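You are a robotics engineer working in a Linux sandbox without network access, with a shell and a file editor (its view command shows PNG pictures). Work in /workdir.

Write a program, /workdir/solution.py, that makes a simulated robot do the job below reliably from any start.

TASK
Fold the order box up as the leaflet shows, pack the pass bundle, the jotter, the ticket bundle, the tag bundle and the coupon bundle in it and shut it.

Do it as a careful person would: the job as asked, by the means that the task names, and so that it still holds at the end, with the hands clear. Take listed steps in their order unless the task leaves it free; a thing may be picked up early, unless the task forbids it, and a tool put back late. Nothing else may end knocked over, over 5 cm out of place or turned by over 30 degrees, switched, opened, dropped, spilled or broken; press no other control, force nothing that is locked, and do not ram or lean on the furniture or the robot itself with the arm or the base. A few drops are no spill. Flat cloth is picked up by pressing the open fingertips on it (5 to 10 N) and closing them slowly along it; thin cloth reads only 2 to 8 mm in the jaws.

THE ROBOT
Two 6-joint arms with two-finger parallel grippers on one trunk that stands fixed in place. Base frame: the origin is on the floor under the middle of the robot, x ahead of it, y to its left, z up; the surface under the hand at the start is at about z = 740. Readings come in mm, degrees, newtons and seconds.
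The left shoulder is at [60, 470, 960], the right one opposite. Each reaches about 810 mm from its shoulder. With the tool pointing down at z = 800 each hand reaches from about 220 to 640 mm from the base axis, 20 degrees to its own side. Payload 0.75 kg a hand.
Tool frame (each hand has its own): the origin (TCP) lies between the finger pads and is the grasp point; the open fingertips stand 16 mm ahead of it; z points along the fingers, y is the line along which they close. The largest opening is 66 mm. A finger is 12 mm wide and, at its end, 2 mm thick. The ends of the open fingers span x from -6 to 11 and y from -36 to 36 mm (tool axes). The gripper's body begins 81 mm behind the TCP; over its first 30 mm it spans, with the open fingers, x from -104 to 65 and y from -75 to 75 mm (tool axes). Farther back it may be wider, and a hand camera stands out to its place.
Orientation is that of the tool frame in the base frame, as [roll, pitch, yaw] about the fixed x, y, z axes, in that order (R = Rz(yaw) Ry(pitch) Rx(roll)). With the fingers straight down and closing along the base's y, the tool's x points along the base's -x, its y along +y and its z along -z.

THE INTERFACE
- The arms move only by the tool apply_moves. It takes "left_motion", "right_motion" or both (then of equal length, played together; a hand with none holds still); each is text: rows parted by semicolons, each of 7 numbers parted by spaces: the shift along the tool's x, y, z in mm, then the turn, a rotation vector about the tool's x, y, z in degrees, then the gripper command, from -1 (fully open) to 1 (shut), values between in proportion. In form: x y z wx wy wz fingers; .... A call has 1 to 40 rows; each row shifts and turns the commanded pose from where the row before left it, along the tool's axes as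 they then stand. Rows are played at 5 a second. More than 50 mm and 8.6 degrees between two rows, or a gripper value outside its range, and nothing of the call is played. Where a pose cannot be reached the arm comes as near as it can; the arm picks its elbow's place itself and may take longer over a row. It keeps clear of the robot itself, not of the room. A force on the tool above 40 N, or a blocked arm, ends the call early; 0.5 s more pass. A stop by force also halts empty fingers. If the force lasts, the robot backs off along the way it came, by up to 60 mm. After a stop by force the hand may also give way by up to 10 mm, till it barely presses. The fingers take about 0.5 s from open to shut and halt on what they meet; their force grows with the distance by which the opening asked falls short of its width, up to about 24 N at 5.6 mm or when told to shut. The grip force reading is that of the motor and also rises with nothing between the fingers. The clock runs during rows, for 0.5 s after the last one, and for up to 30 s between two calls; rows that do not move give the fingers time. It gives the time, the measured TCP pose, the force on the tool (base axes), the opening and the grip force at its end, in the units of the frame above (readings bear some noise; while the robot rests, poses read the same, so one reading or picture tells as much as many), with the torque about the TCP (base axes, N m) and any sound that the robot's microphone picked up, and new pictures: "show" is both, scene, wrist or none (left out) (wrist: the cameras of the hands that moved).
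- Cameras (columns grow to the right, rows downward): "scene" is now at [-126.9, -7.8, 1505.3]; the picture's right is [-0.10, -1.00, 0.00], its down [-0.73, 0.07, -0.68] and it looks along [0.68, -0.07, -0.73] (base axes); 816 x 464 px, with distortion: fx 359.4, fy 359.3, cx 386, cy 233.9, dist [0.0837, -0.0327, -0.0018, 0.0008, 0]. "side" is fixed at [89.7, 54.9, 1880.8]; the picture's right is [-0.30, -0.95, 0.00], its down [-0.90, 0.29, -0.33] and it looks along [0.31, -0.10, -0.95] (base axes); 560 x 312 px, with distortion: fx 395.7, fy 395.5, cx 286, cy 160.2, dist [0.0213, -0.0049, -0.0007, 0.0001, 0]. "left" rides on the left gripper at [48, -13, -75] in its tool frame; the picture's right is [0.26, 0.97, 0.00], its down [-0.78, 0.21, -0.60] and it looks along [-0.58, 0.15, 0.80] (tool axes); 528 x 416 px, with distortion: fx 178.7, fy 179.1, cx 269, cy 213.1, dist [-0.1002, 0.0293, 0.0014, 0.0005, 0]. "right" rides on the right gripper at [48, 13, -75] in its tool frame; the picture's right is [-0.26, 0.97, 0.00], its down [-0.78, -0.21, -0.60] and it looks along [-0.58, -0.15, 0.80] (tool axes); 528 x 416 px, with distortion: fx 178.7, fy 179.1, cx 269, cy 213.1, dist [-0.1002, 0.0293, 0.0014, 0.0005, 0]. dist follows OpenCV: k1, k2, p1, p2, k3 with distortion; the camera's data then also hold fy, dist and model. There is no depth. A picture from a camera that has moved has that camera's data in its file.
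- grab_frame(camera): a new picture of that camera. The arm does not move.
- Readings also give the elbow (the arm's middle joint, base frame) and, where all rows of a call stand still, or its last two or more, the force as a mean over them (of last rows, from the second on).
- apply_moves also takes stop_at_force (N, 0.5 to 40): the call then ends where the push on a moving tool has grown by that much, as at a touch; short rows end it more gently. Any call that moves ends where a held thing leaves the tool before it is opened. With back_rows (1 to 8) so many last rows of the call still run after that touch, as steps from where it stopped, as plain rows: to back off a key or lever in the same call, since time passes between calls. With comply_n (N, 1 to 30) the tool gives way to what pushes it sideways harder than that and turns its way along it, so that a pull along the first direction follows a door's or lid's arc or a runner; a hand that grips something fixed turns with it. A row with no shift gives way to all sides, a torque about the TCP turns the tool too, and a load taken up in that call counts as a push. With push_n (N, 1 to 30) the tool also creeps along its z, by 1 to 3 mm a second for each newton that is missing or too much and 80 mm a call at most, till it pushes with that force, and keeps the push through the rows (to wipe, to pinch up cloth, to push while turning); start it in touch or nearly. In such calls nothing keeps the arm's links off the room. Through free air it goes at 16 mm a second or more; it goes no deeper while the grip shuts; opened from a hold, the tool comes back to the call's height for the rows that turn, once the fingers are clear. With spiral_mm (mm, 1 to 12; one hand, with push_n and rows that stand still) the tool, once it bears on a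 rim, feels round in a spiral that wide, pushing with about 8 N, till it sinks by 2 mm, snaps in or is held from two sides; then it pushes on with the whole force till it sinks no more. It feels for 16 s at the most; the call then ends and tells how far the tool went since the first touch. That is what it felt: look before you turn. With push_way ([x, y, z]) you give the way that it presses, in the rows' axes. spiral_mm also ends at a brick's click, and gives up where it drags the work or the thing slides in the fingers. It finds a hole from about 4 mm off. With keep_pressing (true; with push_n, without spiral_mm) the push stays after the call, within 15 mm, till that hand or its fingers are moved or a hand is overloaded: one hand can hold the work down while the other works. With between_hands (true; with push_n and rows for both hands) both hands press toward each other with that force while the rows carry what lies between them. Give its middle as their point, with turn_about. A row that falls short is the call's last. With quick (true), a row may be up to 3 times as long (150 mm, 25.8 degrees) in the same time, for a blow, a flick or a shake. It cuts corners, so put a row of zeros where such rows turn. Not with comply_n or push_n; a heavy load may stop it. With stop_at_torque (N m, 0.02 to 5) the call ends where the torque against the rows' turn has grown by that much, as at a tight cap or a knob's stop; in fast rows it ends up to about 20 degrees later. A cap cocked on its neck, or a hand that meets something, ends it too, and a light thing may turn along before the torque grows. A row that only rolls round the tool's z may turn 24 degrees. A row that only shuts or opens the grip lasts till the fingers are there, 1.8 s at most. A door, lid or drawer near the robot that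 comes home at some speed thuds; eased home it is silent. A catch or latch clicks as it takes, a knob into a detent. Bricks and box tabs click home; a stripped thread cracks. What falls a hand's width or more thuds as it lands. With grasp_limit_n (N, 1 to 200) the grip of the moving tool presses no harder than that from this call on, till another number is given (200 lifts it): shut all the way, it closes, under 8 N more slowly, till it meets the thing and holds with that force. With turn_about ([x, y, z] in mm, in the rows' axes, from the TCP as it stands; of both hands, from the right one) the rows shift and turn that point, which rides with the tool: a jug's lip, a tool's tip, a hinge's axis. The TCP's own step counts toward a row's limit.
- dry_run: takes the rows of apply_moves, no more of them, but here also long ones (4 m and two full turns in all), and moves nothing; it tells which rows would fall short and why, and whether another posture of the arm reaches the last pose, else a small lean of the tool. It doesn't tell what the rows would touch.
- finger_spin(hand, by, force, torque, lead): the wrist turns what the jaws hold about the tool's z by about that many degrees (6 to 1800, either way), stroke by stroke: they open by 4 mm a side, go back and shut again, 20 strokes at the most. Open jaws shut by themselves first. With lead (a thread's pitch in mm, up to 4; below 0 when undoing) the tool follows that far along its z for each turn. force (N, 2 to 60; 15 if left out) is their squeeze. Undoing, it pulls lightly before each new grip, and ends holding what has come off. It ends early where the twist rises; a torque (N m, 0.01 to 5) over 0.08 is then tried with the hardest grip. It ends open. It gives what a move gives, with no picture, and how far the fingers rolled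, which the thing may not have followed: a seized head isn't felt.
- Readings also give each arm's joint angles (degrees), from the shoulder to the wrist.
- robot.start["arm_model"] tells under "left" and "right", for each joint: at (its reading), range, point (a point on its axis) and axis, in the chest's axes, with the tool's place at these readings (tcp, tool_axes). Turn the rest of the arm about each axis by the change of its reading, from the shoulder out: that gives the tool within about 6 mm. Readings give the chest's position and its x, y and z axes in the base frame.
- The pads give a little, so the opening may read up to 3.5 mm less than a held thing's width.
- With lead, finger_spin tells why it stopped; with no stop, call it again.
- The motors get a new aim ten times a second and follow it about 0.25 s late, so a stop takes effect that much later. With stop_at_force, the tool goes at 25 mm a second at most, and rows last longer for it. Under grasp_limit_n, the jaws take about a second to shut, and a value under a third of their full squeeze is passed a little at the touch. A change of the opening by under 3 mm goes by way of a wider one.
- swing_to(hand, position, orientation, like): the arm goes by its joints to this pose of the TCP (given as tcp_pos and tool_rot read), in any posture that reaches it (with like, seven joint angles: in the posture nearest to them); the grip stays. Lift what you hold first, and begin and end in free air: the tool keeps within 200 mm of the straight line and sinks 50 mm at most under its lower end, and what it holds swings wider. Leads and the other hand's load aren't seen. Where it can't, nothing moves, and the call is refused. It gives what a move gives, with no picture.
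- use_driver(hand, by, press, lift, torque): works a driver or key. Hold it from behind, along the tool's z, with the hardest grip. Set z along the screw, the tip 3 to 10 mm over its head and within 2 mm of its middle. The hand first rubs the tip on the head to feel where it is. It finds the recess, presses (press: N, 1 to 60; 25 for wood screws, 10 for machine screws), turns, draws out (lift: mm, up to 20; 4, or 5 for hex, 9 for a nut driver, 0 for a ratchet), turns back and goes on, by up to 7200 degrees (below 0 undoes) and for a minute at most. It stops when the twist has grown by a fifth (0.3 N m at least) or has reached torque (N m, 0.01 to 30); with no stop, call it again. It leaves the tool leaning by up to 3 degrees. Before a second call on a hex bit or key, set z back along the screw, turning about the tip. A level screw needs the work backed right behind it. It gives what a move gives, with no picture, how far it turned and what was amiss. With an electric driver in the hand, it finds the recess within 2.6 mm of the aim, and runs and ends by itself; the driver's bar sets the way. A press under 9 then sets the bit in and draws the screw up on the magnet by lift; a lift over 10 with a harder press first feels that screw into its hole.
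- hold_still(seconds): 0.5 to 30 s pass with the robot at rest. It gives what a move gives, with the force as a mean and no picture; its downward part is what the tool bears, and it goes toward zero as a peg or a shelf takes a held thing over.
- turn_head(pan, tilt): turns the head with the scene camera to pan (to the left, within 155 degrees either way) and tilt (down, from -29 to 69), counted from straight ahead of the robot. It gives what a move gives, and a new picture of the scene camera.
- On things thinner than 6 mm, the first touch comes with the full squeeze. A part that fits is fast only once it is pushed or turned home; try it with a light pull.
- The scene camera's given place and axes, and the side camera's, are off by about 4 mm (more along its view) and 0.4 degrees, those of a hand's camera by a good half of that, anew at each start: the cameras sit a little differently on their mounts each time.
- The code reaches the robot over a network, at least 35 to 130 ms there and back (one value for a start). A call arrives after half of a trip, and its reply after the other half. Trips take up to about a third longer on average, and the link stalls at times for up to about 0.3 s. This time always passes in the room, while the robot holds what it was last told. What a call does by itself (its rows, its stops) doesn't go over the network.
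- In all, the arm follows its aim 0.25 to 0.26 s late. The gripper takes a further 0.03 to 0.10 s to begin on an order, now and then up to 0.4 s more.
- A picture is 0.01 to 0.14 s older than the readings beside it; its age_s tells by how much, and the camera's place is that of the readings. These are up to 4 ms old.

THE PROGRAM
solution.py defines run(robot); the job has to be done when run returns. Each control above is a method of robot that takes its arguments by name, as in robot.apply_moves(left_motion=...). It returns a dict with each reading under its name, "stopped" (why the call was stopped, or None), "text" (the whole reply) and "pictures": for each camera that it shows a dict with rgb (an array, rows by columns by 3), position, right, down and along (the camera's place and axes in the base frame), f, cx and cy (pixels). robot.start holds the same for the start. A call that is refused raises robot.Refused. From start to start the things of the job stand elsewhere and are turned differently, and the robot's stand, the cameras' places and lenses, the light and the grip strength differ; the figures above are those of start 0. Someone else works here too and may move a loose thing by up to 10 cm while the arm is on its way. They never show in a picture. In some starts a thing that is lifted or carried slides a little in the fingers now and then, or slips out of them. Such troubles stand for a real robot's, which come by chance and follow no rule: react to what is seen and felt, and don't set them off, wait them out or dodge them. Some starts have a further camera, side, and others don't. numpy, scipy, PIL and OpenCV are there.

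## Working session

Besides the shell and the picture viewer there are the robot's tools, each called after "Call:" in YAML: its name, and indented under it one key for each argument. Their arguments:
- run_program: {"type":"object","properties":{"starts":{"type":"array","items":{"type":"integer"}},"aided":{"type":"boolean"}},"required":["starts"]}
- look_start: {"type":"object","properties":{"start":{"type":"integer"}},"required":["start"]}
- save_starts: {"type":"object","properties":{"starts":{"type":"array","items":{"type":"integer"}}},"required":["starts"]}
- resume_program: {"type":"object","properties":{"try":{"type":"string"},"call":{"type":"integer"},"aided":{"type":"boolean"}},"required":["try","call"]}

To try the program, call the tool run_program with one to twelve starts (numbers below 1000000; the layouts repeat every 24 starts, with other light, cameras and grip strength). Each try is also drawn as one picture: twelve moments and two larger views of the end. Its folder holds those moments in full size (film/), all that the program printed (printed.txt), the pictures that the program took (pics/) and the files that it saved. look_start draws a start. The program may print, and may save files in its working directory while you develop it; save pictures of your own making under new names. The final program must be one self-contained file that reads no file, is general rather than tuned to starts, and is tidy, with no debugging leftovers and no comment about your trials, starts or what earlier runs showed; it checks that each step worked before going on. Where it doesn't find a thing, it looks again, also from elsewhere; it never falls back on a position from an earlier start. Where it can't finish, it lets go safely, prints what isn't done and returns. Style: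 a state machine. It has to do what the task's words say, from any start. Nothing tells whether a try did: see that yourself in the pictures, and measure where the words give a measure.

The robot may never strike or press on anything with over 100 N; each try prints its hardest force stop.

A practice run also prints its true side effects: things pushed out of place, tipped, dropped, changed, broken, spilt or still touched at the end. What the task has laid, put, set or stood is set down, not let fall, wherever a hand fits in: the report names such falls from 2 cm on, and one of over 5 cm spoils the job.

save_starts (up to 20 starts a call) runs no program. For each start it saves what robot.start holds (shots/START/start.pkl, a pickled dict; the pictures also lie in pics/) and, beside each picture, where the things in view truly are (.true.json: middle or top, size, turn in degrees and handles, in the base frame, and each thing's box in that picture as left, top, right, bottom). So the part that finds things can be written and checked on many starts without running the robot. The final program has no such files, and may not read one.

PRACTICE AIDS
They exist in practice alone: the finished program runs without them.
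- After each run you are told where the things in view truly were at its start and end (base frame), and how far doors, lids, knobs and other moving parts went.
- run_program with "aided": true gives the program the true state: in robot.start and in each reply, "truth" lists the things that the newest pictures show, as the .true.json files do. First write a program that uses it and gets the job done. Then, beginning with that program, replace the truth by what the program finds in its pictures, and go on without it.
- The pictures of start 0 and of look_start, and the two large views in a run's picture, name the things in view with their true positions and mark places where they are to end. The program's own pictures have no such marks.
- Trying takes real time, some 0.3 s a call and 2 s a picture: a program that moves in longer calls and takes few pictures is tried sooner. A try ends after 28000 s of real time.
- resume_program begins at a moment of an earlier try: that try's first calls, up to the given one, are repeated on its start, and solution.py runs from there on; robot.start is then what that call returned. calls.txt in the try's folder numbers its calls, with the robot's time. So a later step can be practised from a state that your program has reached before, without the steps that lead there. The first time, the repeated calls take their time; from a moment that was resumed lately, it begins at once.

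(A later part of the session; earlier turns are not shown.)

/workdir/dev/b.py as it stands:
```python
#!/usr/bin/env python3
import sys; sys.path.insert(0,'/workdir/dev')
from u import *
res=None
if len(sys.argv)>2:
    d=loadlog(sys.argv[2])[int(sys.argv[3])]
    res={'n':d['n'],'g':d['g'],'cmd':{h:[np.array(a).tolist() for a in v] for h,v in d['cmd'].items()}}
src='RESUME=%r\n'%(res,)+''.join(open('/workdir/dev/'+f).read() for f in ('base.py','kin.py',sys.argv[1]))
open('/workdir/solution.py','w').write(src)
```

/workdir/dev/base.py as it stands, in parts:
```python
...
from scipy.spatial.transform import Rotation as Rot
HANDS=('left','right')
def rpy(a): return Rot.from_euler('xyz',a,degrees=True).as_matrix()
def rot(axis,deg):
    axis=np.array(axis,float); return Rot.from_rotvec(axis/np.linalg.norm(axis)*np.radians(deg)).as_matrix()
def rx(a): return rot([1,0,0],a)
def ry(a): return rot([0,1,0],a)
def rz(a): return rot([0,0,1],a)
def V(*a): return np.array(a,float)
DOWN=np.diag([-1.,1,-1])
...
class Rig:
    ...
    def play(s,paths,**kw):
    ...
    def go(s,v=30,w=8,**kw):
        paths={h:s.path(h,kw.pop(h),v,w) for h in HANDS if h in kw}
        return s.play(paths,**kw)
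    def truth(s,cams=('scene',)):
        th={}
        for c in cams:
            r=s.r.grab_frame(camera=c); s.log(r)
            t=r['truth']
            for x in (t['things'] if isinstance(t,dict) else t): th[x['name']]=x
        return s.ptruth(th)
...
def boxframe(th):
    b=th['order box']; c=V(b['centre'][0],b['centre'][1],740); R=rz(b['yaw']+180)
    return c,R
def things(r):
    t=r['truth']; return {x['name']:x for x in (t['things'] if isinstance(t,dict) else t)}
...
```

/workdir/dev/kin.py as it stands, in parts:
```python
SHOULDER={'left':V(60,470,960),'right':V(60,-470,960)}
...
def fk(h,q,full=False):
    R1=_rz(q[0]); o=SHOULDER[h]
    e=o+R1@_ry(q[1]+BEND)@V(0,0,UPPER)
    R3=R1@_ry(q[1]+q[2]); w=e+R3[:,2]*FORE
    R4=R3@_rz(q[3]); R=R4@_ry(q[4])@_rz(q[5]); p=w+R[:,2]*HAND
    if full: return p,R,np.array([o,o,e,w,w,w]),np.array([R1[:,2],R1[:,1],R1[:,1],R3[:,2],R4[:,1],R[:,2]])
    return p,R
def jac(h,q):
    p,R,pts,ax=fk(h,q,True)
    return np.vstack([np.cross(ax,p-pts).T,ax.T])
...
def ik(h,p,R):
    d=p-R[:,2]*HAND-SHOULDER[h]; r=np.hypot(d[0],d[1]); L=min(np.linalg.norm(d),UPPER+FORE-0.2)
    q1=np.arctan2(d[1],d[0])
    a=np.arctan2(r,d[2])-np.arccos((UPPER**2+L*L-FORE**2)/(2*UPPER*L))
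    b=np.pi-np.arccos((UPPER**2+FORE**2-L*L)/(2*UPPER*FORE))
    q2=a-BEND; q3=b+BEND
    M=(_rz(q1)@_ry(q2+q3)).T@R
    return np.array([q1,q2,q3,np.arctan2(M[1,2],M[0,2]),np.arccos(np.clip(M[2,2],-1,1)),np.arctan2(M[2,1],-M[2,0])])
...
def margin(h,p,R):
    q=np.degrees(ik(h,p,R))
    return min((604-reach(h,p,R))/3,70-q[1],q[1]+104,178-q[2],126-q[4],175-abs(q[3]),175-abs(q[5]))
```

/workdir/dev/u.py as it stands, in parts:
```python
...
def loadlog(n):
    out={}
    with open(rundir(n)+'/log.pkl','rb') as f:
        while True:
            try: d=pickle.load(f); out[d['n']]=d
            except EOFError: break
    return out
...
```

Call:
run_program:
  starts: [2]
  aided: true

```text
start 2: the program ran to its end; ended at 28 s after 14 calls; force stops 0; side effects: order box is still touched; picture: runs/012_start2/film.png
truly, at the start (base frame, mm): order box middle [411.0, 80.0, 741.0], turned -172.0 degrees; pass bundle middle [373.0, 376.0, 748.0], turned -28.0 degrees; order box inside top [411.0, 78.0, 743.0], turned -172.0 degrees; jotter middle [561.0, 384.0, 748.0], turned 42.0 degrees; ticket bundle middle [626.0, -300.0, 748.0], turned -62.0 degrees; tag bundle middle [332.0, -444.0, 748.0], turned 96.0 degrees; coupon bundle middle [509.0, -386.0, 748.0], turned -136.0 degrees; order box right lid wing middle [332.0, -166.0, 741.0], turned to 0.0 degrees (shut 90.0, open 0.0); order box right front ear middle [274.0, 180.0, 741.0], turned to -0.0 degrees (shut 90.0, open 0.0); order box right back ear middle [306.0, -52.0, 741.0], turned to 0.0 degrees (shut 90.0, open 0.0); order box right side middle [289.0, 63.0, 741.0], turned to 0.0 degrees (shut 90.0, open 0.0); order box front wall middle [394.0, 196.0, 741.0], turned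 to -0.0 degrees (shut 90.0, open 0.0); order box lid middle [442.0, -147.0, 741.0], turned to 0.0 degrees (shut 90.0, open 0.0); order box wall top middle [390.0, 225.0, 741.0], turned to -0.0 degrees (shut 90.0, open 0.0); order box back wall middle [427.0, -36.0, 741.0], turned to -0.0 degrees (shut 90.0, open 0.0); order box inner wall middle [387.0, 253.0, 741.0], turned to -0.0 degrees (shut 90.0, open 0.0)
truly, at the end (base frame, mm): order box middle [413.0, 84.0, 741.0], turned -172.0 degrees; pass bundle middle [373.0, 376.0, 748.0], turned -28.0 degrees; order box inside top [414.0, 82.0, 743.0], turned -172.0 degrees; jotter middle [561.0, 384.0, 748.0], turned 42.0 degrees; ticket bundle middle [626.0, -300.0, 748.0], turned -62.0 degrees; tag bundle middle [332.0, -444.0, 748.0], turned 96.0 degrees; coupon bundle middle [509.0, -386.0, 748.0], turned -136.0 degrees; order box right side middle [292.0, 67.0, 741.0], turned to 0.0 degrees (shut 90.0, open 0.0); order box back wall middle [429.0, -33.0, 741.0], turned to 0.0 degrees (shut 90.0, open 0.0); order box left side middle [535.0, 100.0, 741.0], turned to 0.0 degrees (shut 90.0, open 0.0); order box right front ear middle [277.0, 184.0, 742.0], turned to -0.0 degrees (shut 90.0, open 0.0); order box left back ear middle [550.0, -16.0, 742.0], turned to 0.0 degrees (shut 90.0, open 0.0); order box front wall middle [398.0, 200.0, 742.0], turned to 0.0 degrees (shut 90.0, open 0.0); order box right back ear middle [308.0, -48.0, 742.0], turned to 0.1 degrees (shut 90.0, open 0.0); order box wall top middle [394.0, 228.0, 742.0], turned to 0.0 degrees (shut 90.0, open 0.0); order box left front ear middle [519.0, 216.0, 742.0], turned to -0.0 degrees (shut 90.0, open 0.0)
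truly, parts that move: order box right lid wing turns from 90 (shut) to 0 (open) degrees: 0 at the start, 0 to 0 on the way, 0 at the end; order box right front ear turns from 90 (shut) to 0 (open) degrees: -0 at the start, -0 to -0 on the way, -0 at the end; order box right back ear turns from 90 (shut) to 0 (open) degrees: 0 at the start, 0 to 0.1 on the way, 0.1 at the end; order box right side turns from 90 (shut) to 0 (open) degrees: 0 at the start, 0 to 0 on the way, 0 at the end; order box front wall turns from 90 (shut) to 0 (open) degrees: -0 at the start, -0 to -0 on the way, 0 at the end; order box lid turns from 90 (shut) to 0 (open) degrees: 0 at the start, 0 to 0 on the way, 0 at the end; order box wall top turns from 90 (shut) to 0 (open) degrees: -0 at the start, -0 to -0 on the way, 0 at the end; order box back wall turns from 90 (shut) to 0 (open) degrees: -0 at the start, -0 to -0 on the way, 0 at the end
1 t4.0 l cmd [330. 300. 950.] err [ 0.7 -0.5 -2.9] [-0.   0.4  0.1] F [4.0, -3.0, 0.4] gap 65.9  
1 t4.0 r cmd [433.2  65.5 774.5] err [-0.5  0.4  1.6] [-0.5  0.   0.2] F [-6.0, -6.2, 1.9] gap 0.0  
2 t5.9 r cmd [431.4  57.1 734.5] err [ 4.5 10.6 24.3] [ 1.9 -0.9  0.1] F [-0.5, -2.3, 14.3] gap 0.0  
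   TRUTH 3 ([413.0, 83.0, 741.0], 8.0, 0) {}
4 t10.0 l cmd [276.8  91.4 785.7] err [ 2.3 -1.6  6. ] [-0.7 -0.5  0. ] F [1.6, -1.3, 0.9] gap 65.9  
5 t11.8 l cmd [276.8  91.4 764.7] err [ 1.8 -0.6  4.2] [-0.5 -0.4  0.1] F [0.5, 1.0, 2.6] gap 65.9  
6 t15.1 l cmd [311.3 104.4 766.7] err [-2.   0.2  1.9] [-0.3 -0.2 -0.2] F [-3.1, 2.5, 1.7] gap 65.9  
   TRUTH 6 ([413.0, 83.0, 741.0], 8.0, 0) {}
7 t16.7 l cmd [311.3 104.4 777.7] err [-3.7  2.9 -6.9] [ 0.7  0.4 -0.3] F [0.1, -0.7, -4.6] gap 65.9  
   TRUTH 7 ([413.0, 83.0, 741.0], 8.0, 0) {}
8 t18.1 l cmd [313.3 104.7 783.7] err [-4.9  3.7 -8.6] [ 0.8  0.6 -0.2] F [-0.2, -0.1, -5.0] gap 65.9  
   TRUTH 8 ([413.0, 83.0, 741.0], 8.0, 0) {}
9 t19.6 l cmd [315.3 104.9 789.7] err [-5.2  3.7 -7.8] [ 0.8  0.6 -0.1] F [0.1, 0.3, -4.0] gap 65.9  
   TRUTH 9 ([413.0, 83.0, 741.0], 8.0, 0) {}
10 t21.0 l cmd [318.2 105.4 795.7] err [-4.7  4.  -8.8] [ 1.   0.6 -0.3] F [-1.3, 0.6, -4.4] gap 65.9  
   TRUTH 10 ([413.0, 83.0, 741.0], 8.0, 0) {}
11 t22.4 l cmd [323.2 106.1 800.7] err [-5.   3.4 -9.9] [ 1.   0.7 -0.4] F [-1.7, 0.7, -4.9] gap 65.9  
   TRUTH 11 ([413.0, 83.0, 741.0], 8.0, 0) {}
12 t23.8 l cmd [329.1 106.9 803.7] err [-5.6  3.3 -9. ] [ 1.   0.6 -0.4] F [-0.2, 0.5, -4.0] gap 65.9  
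   TRUTH 12 ([413.0, 83.0, 741.0], 8.0, 0) {}
13 t25.2 l cmd [335.1 107.7 805.7] err [-6.8  3.6 -9.2] [ 1.   0.7 -0.3] F [0.1, 0.9, -3.2] gap 65.9  
   TRUTH 13 ([413.0, 83.0, 741.0], 8.0, 0) {}
14 t27.6 l cmd [266.9  90.1 797.7] err [ 0.6  0.8 -4.8] [0.6 0.1 0. ] F [3.0, -4.2, -2.8] gap 65.9  
   TRUTH 14 ([413.0, 84.0, 741.0], 8.0, 0) {}
```

```bash
cd /workdir; cat >> dev/kin.py <<'E'
def _boxpts(x,y,z): return [(a,b,c) for a in x for b in y for c in z]
def grip_parts(gap):
    out=[]
    for s in (1,-1):
        y=gap/2
        out.append(np.array(_boxpts((-2,8),(s*y,s*(y+2)),(16,))+_boxpts((-18,24),(s*y,s*(y+23)),(-50,-62))+_boxpts((-10,22),(s*y,s*(y+23)),(-81,)),float))
    out.append(np.array(_boxpts((-33,33),(-25,25),(-81,-105))+_boxpts((-22,22),(-75,75),(-81,-105)),float))
    out.append(np.array(_boxpts((36,65),(-26,26),(-66,-92)),float))
    out.append(np.array(_boxpts((-105,-62),(-22,22),(-96,-136)),float))
    out.append(np.array(_boxpts((-62,22),(-20,20),(-105,-135)),float))
    out.append(np.array(_boxpts((-25,25),(-28,28),(-135,-220)),float))
    return out
E
cat > dev/e2.py <<'E'
def run(robot):
    g=Rig(robot); rng=np.random.default_rng(int(abs(robot.start['left_tcp_pos'][0])*10))
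    c,B=boxframe(things(robot.start))
    pts=np.vstack(grip_parts(66))
    def ok(h,p,R):
        P=p+pts@R.T
        return margin(h,p,R)>4 and P[:,2].min()>775 and not np.any((P[:,0]<200)&(P[:,2]<870)) and P[:,0].max()<600 and np.degrees(ik(h,p,R)[4])>15
    park={'left':V(330,450,1000),'right':V(330,-450,1000)}
    g.go(**{h:[(park[h],DOWN,-1)] for h in HANDS})
    for h in HANDS:
        k=0
        while k<30:
            p=c+B@V(rng.uniform(-150,150),rng.uniform(-30,250) if h=='left' else rng.uniform(-330,0),rng.uniform(50,140))
            d=p-SHOULDER[h]; az=np.degrees(np.arctan2(d[1],d[0]))
            R=rz(az+rng.uniform(-70,70))@ry(-rng.uniform(-10,40))@DOWN@rz(rng.uniform(-120,120))
            path=g.path(h,[(p,R)],v=20,w=6)
            if not ok(h,p,R) or not all(ok(h,a,b) for a,b,_ in path[2:]): continue
            k+=1
            g.play({h:path+path[-1:]*2},show='wrist')
            for j in range(3):
                s=rng.choice([2,5,12]); p2=p+rng.normal(size=3)*s; R2=Rot.from_rotvec(rng.normal(size=3)*s/400).as_matrix()@R
                if ok(h,p2,R2): g.go(**{h:[(p2,R2)]*2},v=4,**({'show':'wrist'} if j==2 and k%3==0 else {}))
        p=g.cmd[h][0]; g.go(**{h:[(p+V(0,0,80),g.cmd[h][1]),(park[h],DOWN)]})
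    g.truth()
E
python3 - <<'E'
s=open('/workdir/dev/base.py').read()
s=s.replace("HANDS=('left','right')","""HANDS=('left','right')
import builtins
def print(*a):
    with open('out.txt','a') as f: builtins.print(*a,file=f)""",1)
open('/workdir/dev/base.py','w').write(s)
E
dev/b.py e2.py
```

```text
(no output)
```

Call:
run_program:
  starts: [2,23,7]
  aided: true

```text
start 2: the program ran to its end; ended at 506 s after 237 calls; force stops 0; side effects: none; picture: runs/013_start2/film.png
truly, at the start (base frame, mm): order box middle [411.0, 80.0, 741.0], turned -172.0 degrees; pass bundle middle [373.0, 376.0, 748.0], turned -28.0 degrees; order box inside top [411.0, 78.0, 743.0], turned -172.0 degrees; jotter middle [561.0, 384.0, 748.0], turned 42.0 degrees; ticket bundle middle [626.0, -300.0, 748.0], turned -62.0 degrees; tag bundle middle [332.0, -444.0, 748.0], turned 96.0 degrees; coupon bundle middle [509.0, -386.0, 748.0], turned -136.0 degrees; order box right lid wing middle [332.0, -166.0, 741.0], turned to 0.0 degrees (shut 90.0, open 0.0); order box right front ear middle [274.0, 180.0, 741.0], turned to -0.0 degrees (shut 90.0, open 0.0); order box right back ear middle [306.0, -52.0, 741.0], turned to 0.0 degrees (shut 90.0, open 0.0); order box right side middle [289.0, 63.0, 741.0], turned to 0.0 degrees (shut 90.0, open 0.0); order box front wall middle [394.0, 196.0, 741.0], turned to -0.0 degrees (shut 90.0, open 0.0); order box lid middle [442.0, -147.0, 741.0], turned to 0.0 degrees (shut 90.0, open 0.0); order box wall top middle [390.0, 225.0, 741.0], turned to -0.0 degrees (shut 90.0, open 0.0); order box back wall middle [427.0, -36.0, 741.0], turned to -0.0 degrees (shut 90.0, open 0.0); order box inner wall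 middle [387.0, 253.0, 741.0], turned to -0.0 degrees (shut 90.0, open 0.0)
truly, at the end (base frame, mm): order box middle [411.0, 80.0, 741.0], turned -172.0 degrees; pass bundle middle [373.0, 376.0, 748.0], turned -28.0 degrees; order box inside top [411.0, 78.0, 743.0], turned -172.0 degrees; jotter middle [561.0, 384.0, 748.0], turned 42.0 degrees; ticket bundle middle [626.0, -300.0, 748.0], turned -62.0 degrees; tag bundle middle [332.0, -444.0, 748.0], turned 96.0 degrees; coupon bundle middle [509.0, -386.0, 748.0], turned -136.0 degrees; order box inner wall middle [387.0, 253.0, 741.0], turned to -0.0 degrees (shut 90.0, open 0.0); order box lid flap middle [457.0, -254.0, 741.0], turned to 0.0 degrees (shut 90.0, open 0.0); order box wall top middle [390.0, 225.0, 741.0], turned to -0.0 degrees (shut 90.0, open 0.0); order box front wall middle [394.0, 196.0, 741.0], turned to -0.0 degrees (shut 90.0, open 0.0); order box right front ear middle [274.0, 180.0, 741.0], turned to -0.0 degrees (shut 90.0, open 0.0); order box right lid wing middle [332.0, -166.0, 741.0], turned to 0.0 degrees (shut 90.0, open 0.0); order box left front ear middle [515.0, 213.0, 741.0], turned to -0.0 degrees (shut 90.0, open 0.0); order box lid middle [442.0, -147.0, 741.0], turned to 0.0 degrees (shut 90.0, open 0.0); small scale tare button middle [414.0, 865.0, 889.0], slid to -0.0 (shut 0.0, open 2.0)
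truly, parts that move: order box right lid wing turns from 90 (shut) to 0 (open) degrees: 0 at the start, 0 to 0 on the way, 0 at the end; order box right front ear turns from 90 (shut) to 0 (open) degrees: -0 at the start, -0 to -0 on the way, -0 at the end; order box right back ear turns from 90 (shut) to 0 (open) degrees: 0 at the start, 0 to 0 on the way, 0 at the end; order box right side turns from 90 (shut) to 0 (open) degrees: 0 at the start, 0 to 0 on the way, 0 at the end; order box front wall turns from 90 (shut) to 0 (open) degrees: -0 at the start, -0 to -0 on the way, -0 at the end; order box lid turns from 90 (shut) to 0 (open) degrees: 0 at the start, 0 to 0 on the way, 0 at the end; order box wall top turns from 90 (shut) to 0 (open) degrees: -0 at the start, -0 to -0 on the way, -0 at the end; order box back wall turns from 90 (shut) to 0 (open) degrees: -0 at the start, -0 to -0 on the way, -0 at the end

start 23: the program ran to its end; ended at 512 s after 236 calls; force stops 0; side effects: none; picture: runs/013_start23/film.png
truly, at the start (base frame, mm): order box middle [365.0, 129.0, 741.0], turned -180.0 degrees; pass bundle middle [520.0, 348.0, 748.0], turned -137.0 degrees; order box inside top [365.0, 127.0, 743.0], turned -180.0 degrees; jotter middle [336.0, 457.0, 748.0], turned -167.0 degrees; ticket bundle middle [298.0, -346.0, 748.0], turned -32.0 degrees; tag bundle middle [451.0, -383.0, 748.0], turned -69.0 degrees; coupon bundle middle [568.0, -299.0, 748.0], turned -61.0 degrees; order box lid middle [365.0, -101.0, 741.0], turned to 0.0 degrees (shut 90.0, open 0.0); order box right lid wing middle [253.0, -104.0, 741.0], turned to 0.0 degrees (shut 90.0, open 0.0); order box lid flap middle [365.0, -208.0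, 741.0], turned to 0.0 degrees (shut 90.0, open 0.0); order box back wall middle [365.0, 11.0, 741.0], turned to -0.0 degrees (shut 90.0, open 0.0); order box left lid wing middle [477.0, -104.0, 741.0], turned to 0.0 degrees (shut 90.0, open 0.0); order box right back ear middle [243.0, 12.0, 741.0], turned to 0.0 degrees (shut 90.0, open 0.0); order box right side middle [242.0, 128.0, 741.0], turned to 0.0 degrees (shut 90.0, open 0.0); order box left back ear middle [487.0, 12.0, 741.0], turned to 0.0 degrees (shut 90.0, open 0.0); order box front wall middle [364.0, 246.0, 741.0], turned to -0.0 degrees (shut 90.0, open 0.0)
truly, at the end (base frame, mm): order box middle [365.0, 129.0, 741.0], turned -180.0 degrees; pass bundle middle [520.0, 348.0, 748.0], turned -137.0 degrees; order box inside top [365.0, 127.0, 743.0], turned -180.0 degrees; jotter middle [336.0, 457.0, 748.0], turned -167.0 degrees; ticket bundle middle [298.0, -346.0, 748.0], turned -32.0 degrees; tag bundle middle [451.0, -383.0, 748.0], turned -69.0 degrees; coupon bundle middle [568.0, -299.0, 748.0], turned -61.0 degrees; order box inner wall middle [364.0, 303.0, 741.0], turned to -0.0 degrees (shut 90.0, open 0.0); order box wall top middle [364.0, 275.0, 741.0], turned to -0.0 degrees (shut 90.0, open 0.0); order box front wall middle [364.0, 246.0, 741.0], turned to -0.0 degrees (shut 90.0, open 0.0); order box right front ear middle [242.0, 246.0, 741.0], turned to -0.0 degrees (shut 90.0, open 0.0); order box lid flap middle [365.0, -208.0, 741.0], turned to 0.0 degrees (shut 90.0, open 0.0); order box left front ear middle [486.0, 246.0, 741.0], turned to -0.0 degrees (shut 90.0, open 0.0); order box right side middle [242.0, 128.0, 741.0], turned to 0.0 degrees (shut 90.0, open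 0.0); order box lid middle [365.0, -101.0, 741.0], turned to 0.0 degrees (shut 90.0, open 0.0); order box right lid wing middle [253.0, -104.0, 741.0], turned to 0.0 degrees (shut 90.0, open 0.0)
truly, parts that move: order box lid turns from 90 (shut) to 0 (open) degrees: 0 at the start, 0 to 0 on the way, 0 at the end; order box right lid wing turns from 90 (shut) to 0 (open) degrees: 0 at the start, 0 to 0 on the way, 0 at the end; order box lid flap turns from 90 (shut) to 0 (open) degrees: 0 at the start, 0 to 0 on the way, 0 at the end; order box back wall turns from 90 (shut) to 0 (open) degrees: -0 at the start, -0 to -0 on the way, -0 at the end; order box left lid wing turns from 90 (shut) to 0 (open) degrees: 0 at the start, 0 to 0 on the way, 0 at the end; order box right back ear turns from 90 (shut) to 0 (open) degrees: 0 at the start, 0 to 0 on the way, 0 at the end; order box right side turns from 90 (shut) to 0 (open) degrees: 0 at the start, 0 to 0 on the way, 0 at the end; order box left back ear turns from 90 (shut) to 0 (open) degrees: 0 at the start, 0 to 0 on the way, 0 at the end

start 7: the program ran to its end; ended at 482 s after 237 calls; force stops 0; side effects: none; picture: runs/013_start7/film.png
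truly, at the start (base frame, mm): order box middle [388.0, 69.0, 741.0], turned -161.0 degrees; pass bundle middle [326.0, 441.0, 748.0], turned -39.0 degrees; order box inside top [389.0, 67.0, 743.0], turned -161.0 degrees; jotter middle [283.0, 308.0, 748.0], turned 119.0 degrees; ticket bundle middle [255.0, -315.0, 748.0], turned -77.0 degrees; tag bundle middle [542.0, -436.0, 748.0], turned -45.0 degrees; coupon bundle middle [386.0, -413.0, 748.0], turned -86.0 degrees; order box right lid wing middle [357.0, -188.0, 741.0], turned to 0.0 degrees (shut 90.0, open 0.0); order box right front ear middle [235.0, 141.0, 741.0], turned to -0.0 degrees (shut 90.0, open 0.0); order box lid middle [462.0, -148.0, 741.0], turned to 0.0 degrees (shut 90.0, open 0.0); order box right side middle [273.0, 29.0, 741.0], turned to 0.0 degrees (shut 90.0, open 0.0); order box lid flap middle [497.0, -250.0, 741.0], turned to 0.0 degrees (shut 90.0, open 0.0); order box right back ear middle [310.0, -81.0, 741.0], turned to 0.0 degrees (shut 90.0, open 0.0); order box front wall middle [350.0, 180.0, 741.0], turned to -0.0 degrees (shut 90.0, open 0.0); order box wall top middle [341.0, 207.0, 741.0], turned to -0.0 degrees (shut 90.0, open 0.0); order box inner wall middle [332.0, 234.0, 741.0], turned to -0.0 degrees (shut 90.0, open 0.0)
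truly, at the end (base frame, mm): order box middle [388.0, 69.0, 741.0], turned -161.0 degrees; pass bundle middle [326.0, 441.0, 748.0], turned -39.0 degrees; order box inside top [389.0, 67.0, 743.0], turned -161.0 degrees; jotter middle [283.0, 308.0, 748.0], turned 119.0 degrees; ticket bundle middle [255.0, -315.0, 748.0], turned -77.0 degrees; tag bundle middle [542.0, -436.0, 748.0], turned -45.0 degrees; coupon bundle middle [386.0, -413.0, 748.0], turned -86.0 degrees; order box inner wall middle [332.0, 234.0, 741.0], turned to -0.0 degrees (shut 90.0, open 0.0); order box wall top middle [341.0, 207.0, 741.0], turned to -0.0 degrees (shut 90.0, open 0.0); order box lid flap middle [497.0, -250.0, 741.0], turned to 0.0 degrees (shut 90.0, open 0.0); order box right lid wing middle [357.0, -188.0, 741.0], turned to 0.0 degrees (shut 90.0, open 0.0); order box left front ear middle [466.0, 219.0, 741.0], turned to -0.0 degrees (shut 90.0, open 0.0); order box front wall middle [350.0, 180.0, 741.0], turned to -0.0 degrees (shut 90.0, open 0.0); order box lid middle [462.0, -148.0, 741.0], turned to 0.0 degrees (shut 90.0, open 0.0); order box right front ear middle [235.0, 141.0, 741.0], turned to -0.0 degrees (shut 90.0, open 0.0); small scale tare button middle [414.0, 865.0, 889.0], slid to -0.0 (shut 0.0, open 2.0)
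truly, parts that move: order box right lid wing turns from 90 (shut) to 0 (open) degrees: 0 at the start, 0 to 0 on the way, 0 at the end; order box right front ear turns from 90 (shut) to 0 (open) degrees: -0 at the start, -0 to -0 on the way, -0 at the end; order box lid turns from 90 (shut) to 0 (open) degrees: 0 at the start, 0 to 0 on the way, 0 at the end; order box right side turns from 90 (shut) to 0 (open) degrees: 0 at the start, 0 to 0 on the way, 0 at the end; order box lid flap turns from 90 (shut) to 0 (open) degrees: 0 at the start, 0 to 0 on the way, 0 at the end; order box right back ear turns from 90 (shut) to 0 (open) degrees: 0 at the start, 0 to 0 on the way, 0 at the end; order box front wall turns from 90 (shut) to 0 (open) degrees: -0 at the start, -0 to -0 on the way, -0 at the end; order box wall top turns from 90 (shut) to 0 (open) degrees: -0 at the start, -0 to -0 on the way, -0 at the end
```

```bash
cd /workdir; ls runs; grep -h "\[\'" runs/01[345]*/out.txt | head
```

```text
002_start1
004_start0
005_start15
006_start15
007_start15
008_start15
009_start15
010_start15
011_start15
012_start2
013_start2
013_start23
013_start7
```

```bash
cd /workdir; cat >> dev/u.py <<'E'
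RESUME=None
exec(open('/workdir/dev/base.py').read().replace('def print(','def _print(')); exec(open('/workdir/dev/kin.py').read())
E
cat > dev/fit1.py <<'E'
from u import *
np.set_printoptions(precision=2)
def grav(h,q):
    p,R,pts,ax=fk(h,q,True); out=[]
    ms=[(0.8,(pts[1]+pts[2])/2,2),(0.7,(pts[2]+pts[3])/2,3),(0.6,p+R@V(-10,0,-105),6)]
    t=np.zeros(6)
    for m,c,n in ms:
        for j in range(n): t[j]+=ax[j]@np.cross(c-pts[j],V(0,0,-9.81*m))/1000
    return t
for run in ('013_start2','013_start23','013_start7'):
  L=loadlog('/workdir/runs/'+run)
  for h in HANDS:
    rows=[];prev=None
    for k,d in L.items():
        if h+'_tcp_pos' not in d: continue
        p=np.array(d[h+'_tcp_pos']);R=rpy(d[h+'_tool_rot'])
        q=ik(h,p,R); qc=ik(h,*d['cmd'][h])
        if prev is not None and np.abs(qc-prev[1]).max()>1e-5:
            # direction at the end of the move
            p0,R0=prev[2]; p1,R1=d['cmd'][h]; rv=Rot.from_matrix(R1.T@R0).as_rotvec(); f=min(1,15/np.linalg.norm(p1-p0))
            qe=ik(h,p1+(p0-p1)*f,R1@Rot.from_rotvec(rv*f).as_matrix())
            J=jac(h,q); tau=J[:3].T@d[h+'_wrist_force']/1000+J[3:].T@d[h+'_torque']
            rows.append(np.r_[np.degrees(q-qc),np.degrees(qc-qe),np.degrees(q-prev[0]),grav(h,q),tau,np.degrees(qc-prev[1])])
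        prev=(q,qc,d['cmd'][h])
    A=np.array(rows); print(run,h,len(A))
    for j in range(6):
        m=(np.abs(A[:,12+j])>0.4)&(np.sign(A[:,12+j])==np.sign(A[:,6+j]))&(np.abs(A[:,6+j])>0.25)
        X=np.c_[np.sign(A[m,6+j]),A[m,18+j],np.ones(m.sum())]; x=np.linalg.lstsq(X,A[m,j],rcond=None)[0]
        X2=np.c_[A[:,j],A[:,18+j],np.ones(len(A))]; x2=np.linalg.lstsq(X2,A[:,24+j],rcond=None)[0]
        print(' ',j,m.sum(),'fric,grav,const',x,'res %.2f'%np.std(X@x-A[m,j]),'| k,g,c',x2*V(57.3,1,1),'res %.2f'%np.std(X2@x2-A[:,24+j]),'G range',A[:,18+j].min().round(1),A[:,18+j].max().round(1))
E
cd dev; python3 fit1.py
```

```text
013_start2 left 117
  0 77 fric,grav,const [-0.19  0.   -0.07] res 0.14 | k,g,c [11.12  0.   -0.01] res 0.25 G range 0.0 0.0
  1 66 fric,grav,const [-0.66  0.17 -0.73] res 0.18 | k,g,c [ 7.23  0.08 -0.07] res 0.57 G range 2.0 7.6
  2 76 fric,grav,const [-0.48 -0.45  0.99] res 0.31 | k,g,c [127.5    1.45  -3.15] res 0.97 G range 1.6 2.8
  3 87 fric,grav,const [-0.15 -0.07 -0.25] res 0.36 | k,g,c [-0.78  0.09 -0.01] res 0.12 G range -0.2 0.2
  4 84 fric,grav,const [-0.16  0.35  0.14] res 0.27 | k,g,c [-5.9  -0.14  0.04] res 0.91 G range -0.2 0.3
  5 92 fric,grav,const [-0.19 -1.77  0.05] res 0.35 | k,g,c [-1.08 -0.46  0.01] res 0.04 G range -0.0 0.0
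013_start2 right 118
  0 58 fric,grav,const [-0.12  0.   -0.08] res 0.10 | k,g,c [7.28 0.   0.01] res 0.36 G range 0.0 0.0
  1 58 fric,grav,const [-0.81  0.17 -0.87] res 0.21 | k,g,c [18.19  0.03  0.06] res 0.57 G range 2.4 7.3
  2 79 fric,grav,const [-0.41  0.15 -0.1 ] res 0.28 | k,g,c [121.41   0.08  -0.68] res 0.93 G range 1.8 3.0
  3 76 fric,grav,const [-0.11 -0.77  0.26] res 0.41 | k,g,c [ 0.64 -0.04 -0.  ] res 0.12 G range -0.2 0.3
  4 78 fric,grav,const [-0.16  0.6  -0.08] res 0.30 | k,g,c [-21.37   1.42  -0.09] res 0.88 G range -0.2 0.3
  5 93 fric,grav,const [-0.09 -0.63 -0.32] res 0.40 | k,g,c [ 0.4  -0.13  0.  ] res 0.04 G range -0.0 0.0
013_start23 left 118
  0 82 fric,grav,const [-0.12  0.   -0.02] res 0.14 | k,g,c [13.54  0.    0.02] res 0.26 G range 0.0 0.0
  1 69 fric,grav,const [-0.69  0.18 -0.65] res 0.19 | k,g,c [14.12 -0.04  0.34] res 0.40 G range 2.4 7.0
  2 87 fric,grav,const [-0.34 -0.2   0.46] res 0.24 | k,g,c [138.12   0.19  -0.46] res 0.82 G range 1.6 2.8
  3 84 fric,grav,const [-0.11 -2.72 -0.63] res 0.44 | k,g,c [2.47 0.39 0.03] res 0.09 G range -0.3 0.1
  4 85 fric,grav,const [-0.13  0.24  0.05] res 0.24 | k,g,c [-47.29  -1.23   0.08] res 0.71 G range -0.1 0.2
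  5 95 fric,grav,const [-0.09 -9.16  0.15] res 0.50 | k,g,c [ 0.54 -0.28 -0.  ] res 0.03 G range -0.0 0.0
013_start23 right 116
  0 68 fric,grav,const [-0.1  0.  -0. ] res 0.13 | k,g,c [18.38  0.    0.01] res 0.33 G range 0.0 0.0
  1 58 fric,grav,const [-0.81  0.2  -0.98] res 0.25 | k,g,c [-3.92  0.09 -0.37] res 0.67 G range 2.4 7.6
  2 77 fric,grav,const [-0.44 -0.5   1.36] res 0.41 | k,g,c [118.36   0.87  -2.28] res 1.26 G range 2.0 2.9
  3 74 fric,grav,const [-0.11 -4.22 -0.15] res 0.67 | k,g,c [ 1.11  0.13 -0.  ] res 0.10 G range -0.2 0.2
  4 82 fric,grav,const [-0.19 -0.12 -0.33] res 0.39 | k,g,c [-28.32   0.55  -0.06] res 1.15 G range -0.1 0.3
  5 84 fric,grav,const [-0.07 -1.9   0.33] res 0.75 | k,g,c [0.37 0.21 0.  ] res 0.03 G range -0.0 0.0
013_start7 left 118
  0 81 fric,grav,const [-0.1   0.    0.05] res 0.17 | k,g,c [10.31  0.    0.  ] res 0.24 G range 0.0 0.0
  1 63 fric,grav,const [-0.79  0.15 -0.59] res 0.20 | k,g,c [ 8.05  0.08 -0.12] res 0.50 G range 2.5 7.2
  2 82 fric,grav,const [-0.42 -0.07  0.21] res 0.30 | k,g,c [140.36   0.96  -2.4 ] res 0.98 G range 1.8 2.8
  3 79 fric,grav,const [-0.19 -0.72 -0.44] res 0.43 | k,g,c [4.88 0.22 0.03] res 0.10 G range -0.2 0.2
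  4 87 fric,grav,const [-0.3  -0.78  0.12] res 0.27 | k,g,c [-35.57  -1.51   0.08] res 0.93 G range -0.1 0.2
  5 96 fric,grav,const [-0.17 -1.06  0.36] res 0.35 | k,g,c [-0.67 -0.17  0.01] res 0.03 G range -0.0 0.0
013_start7 right 117
  0 72 fric,grav,const [-0.15  0.   -0.03] res 0.15 | k,g,c [23.37  0.   -0.01] res 0.45 G range 0.0 0.0
  1 67 fric,grav,const [-0.87  0.35 -1.5 ] res 0.28 | k,g,c [0.   0.03 0.15] res 0.58 G range 2.5 7.9
  2 91 fric,grav,const [-0.35 -1.26  2.59] res 0.47 | k,g,c [89.44  2.95 -6.54] res 1.41 G range 2.1 3.0
  3 83 fric,grav,const [-0.18  1.15 -0.27] res 0.31 | k,g,c [3.36 0.05 0.01] res 0.10 G range -0.1 0.3
  4 93 fric,grav,const [-0.15 -0.28  0.67] res 0.38 | k,g,c [-21.     0.03   0.22] res 1.21 G range -0.1 0.3
  5 89 fric,grav,const [-0.19 15.78  0.09] res 0.36 | k,g,c [-1.22 -0.07 -0.  ] res 0.03 G range -0.0 0.0
```

```bash
cd /workdir/dev; cat > fit1.py <<'E'
from u import *
from scipy.optimize import least_squares
np.set_printoptions(precision=2)
def grav(h,q):
    p,R,pts,ax=fk(h,q,True); out=[]
    ms=[(0.8,(pts[1]+pts[2])/2,2),(0.7,(pts[2]+pts[3])/2,3),(0.6,p+R@V(-10,0,-105),6)]
    t=np.zeros(6)
    for m,c,n in ms:
        for j in range(n): t[j]+=ax[j]@np.cross(c-pts[j],V(0,0,-9.81*m))/1000
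    return t
for s in (2,23,7):
  L=loadlog('/workdir/runs/013_start%d'%s); st=pickle.load(open(f'/workdir/shots/{s}/start.pkl','rb'))
  for h in HANDS:
    P0=np.array(st[h+'_tcp_pos']);R00=rpy(st[h+'_tool_rot'])
    def data(x):
      dR=Rot.from_rotvec(np.radians(x[3:6])).as_matrix()
      T=lambda p,R:(P0+x[:3]+dR@(p-P0),dR@R)
      rows=[];prev=None
      for k,d in L.items():
        if h+'_tcp_pos' not in d: continue
        p=np.array(d[h+'_tcp_pos']);R=rpy(d[h+'_tool_rot']); cm=T(*d['cmd'][h])
        q=ik(h,p,R); qc=ik(h,*cm)
        if prev is not None and np.abs(qc-prev[1]).max()>1e-5:
            p0,R0=prev[2]; p1,R1=cm; rv=Rot.from_matrix(R1.T@R0).as_rotvec(); f=min(1,15/np.linalg.norm(p1-p0))
            qe=ik(h,p1+(p0-p1)*f,R1@Rot.from_rotvec(rv*f).as_matrix())
            J=jac(h,q); tau=J[:3].T@d[h+'_wrist_force']/1000+J[3:].T@d[h+'_torque']
            rows.append(np.r_[np.degrees(q-qc),np.degrees(qc-qe),np.degrees(q-prev[0]),grav(h,q),tau,np.degrees(qc-prev[1])])
        prev=(q,qc,cm)
      return np.array(rows)
    A=data(np.zeros(6))
    M=[(np.abs(A[:,12+j])>0.4)&(np.sign(A[:,12+j])==np.sign(A[:,6+j]))&(np.abs(A[:,6+j])>0.25) for j in range(6)]
    def res(x,show=False):
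      A=data(x);out=[]
      for j in range(6):
        m=M[j]
        X=np.c_[np.sign(A[m,6+j]),A[m,18+j],np.sign(A[m,6+j])*np.abs(A[m,18+j])]; c=np.linalg.lstsq(X,A[m,j],rcond=None)[0]; out.append(X@c-A[m,j])
        if show:
          X2=np.c_[A[:,j],A[:,18+j]]; x2=np.linalg.lstsq(X2,A[:,24+j],rcond=None)[0]
          print(' ',j,m.sum(),'fric,grav,loadfric',c,'res %.2f'%np.std(out[-1]),'| k,g',x2*V(57.3,1),'res %.2f'%np.std(X2@x2-A[:,24+j]))
      return np.concatenate(out)
    x=least_squares(res,np.zeros(6),diff_step=None,x_scale=1,max_nfev=5,loss='soft_l1',f_scale=0.2).x
    print(s,h,x,'to DOWN',np.degrees(Rot.from_matrix(DOWN@R00.T).as_rotvec())); res(x,True)
E
python3 fit1.py
```

```text
2 left [ 0.75 -1.22  5.62 -0.63 -0.58 -0.  ] to DOWN [-0.8 -0.6  0.2]
  0 77 fric,grav,loadfric [-0.18  0.    0.  ] res 0.15 | k,g [15.37  0.  ] res 0.25
  1 66 fric,grav,loadfric [-0.24  0.12 -0.09] res 0.16 | k,g [5.25 0.06] res 0.57
  2 76 fric,grav,loadfric [-0.2   0.2  -0.13] res 0.23 | k,g [151.62  -0.49] res 0.81
  3 87 fric,grav,loadfric [-0.24  0.4   0.9 ] res 0.29 | k,g [-0.97  0.1 ] res 0.12
  4 84 fric,grav,loadfric [-0.22  0.7   0.5 ] res 0.23 | k,g [-37.69   0.32] res 0.89
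  5 92 fric,grav,loadfric [-0.26  0.04  5.4 ] res 0.35 | k,g [-1.25 -0.42] res 0.04
2 right [-0.08 -0.96  6.64  0.75 -0.56  0.1 ] to DOWN [ 0.7 -0.5 -0.1]
  0 58 fric,grav,loadfric [-0.14  0.    0.  ] res 0.09 | k,g [6.4 0. ] res 0.36
  1 58 fric,grav,loadfric [-0.21  0.18 -0.1 ] res 0.19 | k,g [17.73 -0.01] res 0.57
  2 79 fric,grav,loadfric [ 0.13  0.08 -0.22] res 0.28 | k,g [124.48  -0.16] res 0.94
  3 76 fric,grav,loadfric [-0.02  0.43 -0.91] res 0.26 | k,g [ 4.28 -0.09] res 0.12
  4 78 fric,grav,loadfric [-0.21  0.57  0.4 ] res 0.29 | k,g [-20.53   1.08] res 0.88
  5 93 fric,grav,loadfric [-0.08  1.03 -3.47] res 0.29 | k,g [-0.13 -0.14] res 0.04
23 left [ 0.81 -0.39  1.86 -0.51 -0.07  0.24] to DOWN [-0.7 -0.6  0.3]
  0 82 fric,grav,loadfric [-0.11  0.    0.  ] res 0.12 | k,g [13.69  0.  ] res 0.26
  1 69 fric,grav,loadfric [-0.22  0.06 -0.09] res 0.24 | k,g [12.74  0.03] res 0.41
  2 87 fric,grav,loadfric [-0.29  0.07 -0.02] res 0.20 | k,g [165.5   -0.19] res 0.66
  3 84 fric,grav,loadfric [-0.17 -0.13  0.58] res 0.31 | k,g [2.97 0.29] res 0.09
  4 85 fric,grav,loadfric [-0.1   1.72  0.01] res 0.25 | k,g [-38.52  -0.12] res 0.70
  5 95 fric,grav,loadfric [-0.15 -2.58  2.42] res 0.36 | k,g [ 0.04 -0.34] res 0.03
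23 right [ 0.44  0.78  3.41  0.88 -0.68 -0.24] to DOWN [ 0.8 -0.6 -0.2]
  0 68 fric,grav,loadfric [-0.11  0.    0.  ] res 0.11 | k,g [20.43  0.  ] res 0.33
  1 58 fric,grav,loadfric [-0.17  0.1  -0.1 ] res 0.23 | k,g [-4.51  0.04] res 0.67
  2 77 fric,grav,loadfric [-0.65  0.15  0.08] res 0.36 | k,g [140.67  -0.3 ] res 1.10
  3 74 fric,grav,loadfric [-0.11 -0.41 -0.6 ] res 0.32 | k,g [1.09 0.04] res 0.10
  4 82 fric,grav,loadfric [-0.11  0.88 -0.45] res 0.34 | k,g [-42.28   1.85] res 1.14
  5 84 fric,grav,loadfric [-0.21  3.13  0.45] res 0.35 | k,g [-0.38  0.19] res 0.04
7 left [-0.26  1.07  7.46 -0.99 -0.57 -0.05] to DOWN [-0.7 -0.4  0.2]
  0 81 fric,grav,loadfric [-0.1  0.   0. ] res 0.14 | k,g [10.85  0.  ] res 0.24
  1 63 fric,grav,loadfric [-0.14  0.19 -0.13] res 0.17 | k,g [6.83 0.04] res 0.50
  2 82 fric,grav,loadfric [-0.32  0.16 -0.05] res 0.28 | k,g [147.58  -0.43] res 0.93
  3 79 fric,grav,loadfric [-0.18  0.55 -0.09] res 0.24 | k,g [6.18 0.11] res 0.10
  4 87 fric,grav,loadfric [-0.36  0.53  1.03] res 0.26 | k,g [-45.31  -0.74] res 0.92
  5 96 fric,grav,loadfric [-0.13  0.35 -6.92] res 0.31 | k,g [-0.75 -0.14] res 0.03
7 right [ 0.39  0.4   7.32  0.42 -0.66 -0.14] to DOWN [ 0.5 -0.5  0.3]
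  0 72 fric,grav,loadfric [-0.14  0.    0.  ] res 0.14 | k,g [24.9  0. ] res 0.45
  1 67 fric,grav,loadfric [-0.13  0.2  -0.12] res 0.22 | k,g [0.37 0.05] res 0.58
  2 91 fric,grav,loadfric [ 0.21  0.07 -0.22] res 0.43 | k,g [101.86  -0.11] res 1.40
  3 83 fric,grav,loadfric [-0.17  0.43 -0.09] res 0.25 | k,g [5.04 0.06] res 0.09
  4 93 fric,grav,loadfric [-0.13 -0.21 -0.58] res 0.35 | k,g [-43.14  -0.  ] res 1.19
  5 89 fric,grav,loadfric [-0.11  9.24 -4.97] res 0.26 | k,g [-0.93 -0.1 ] res 0.03
```

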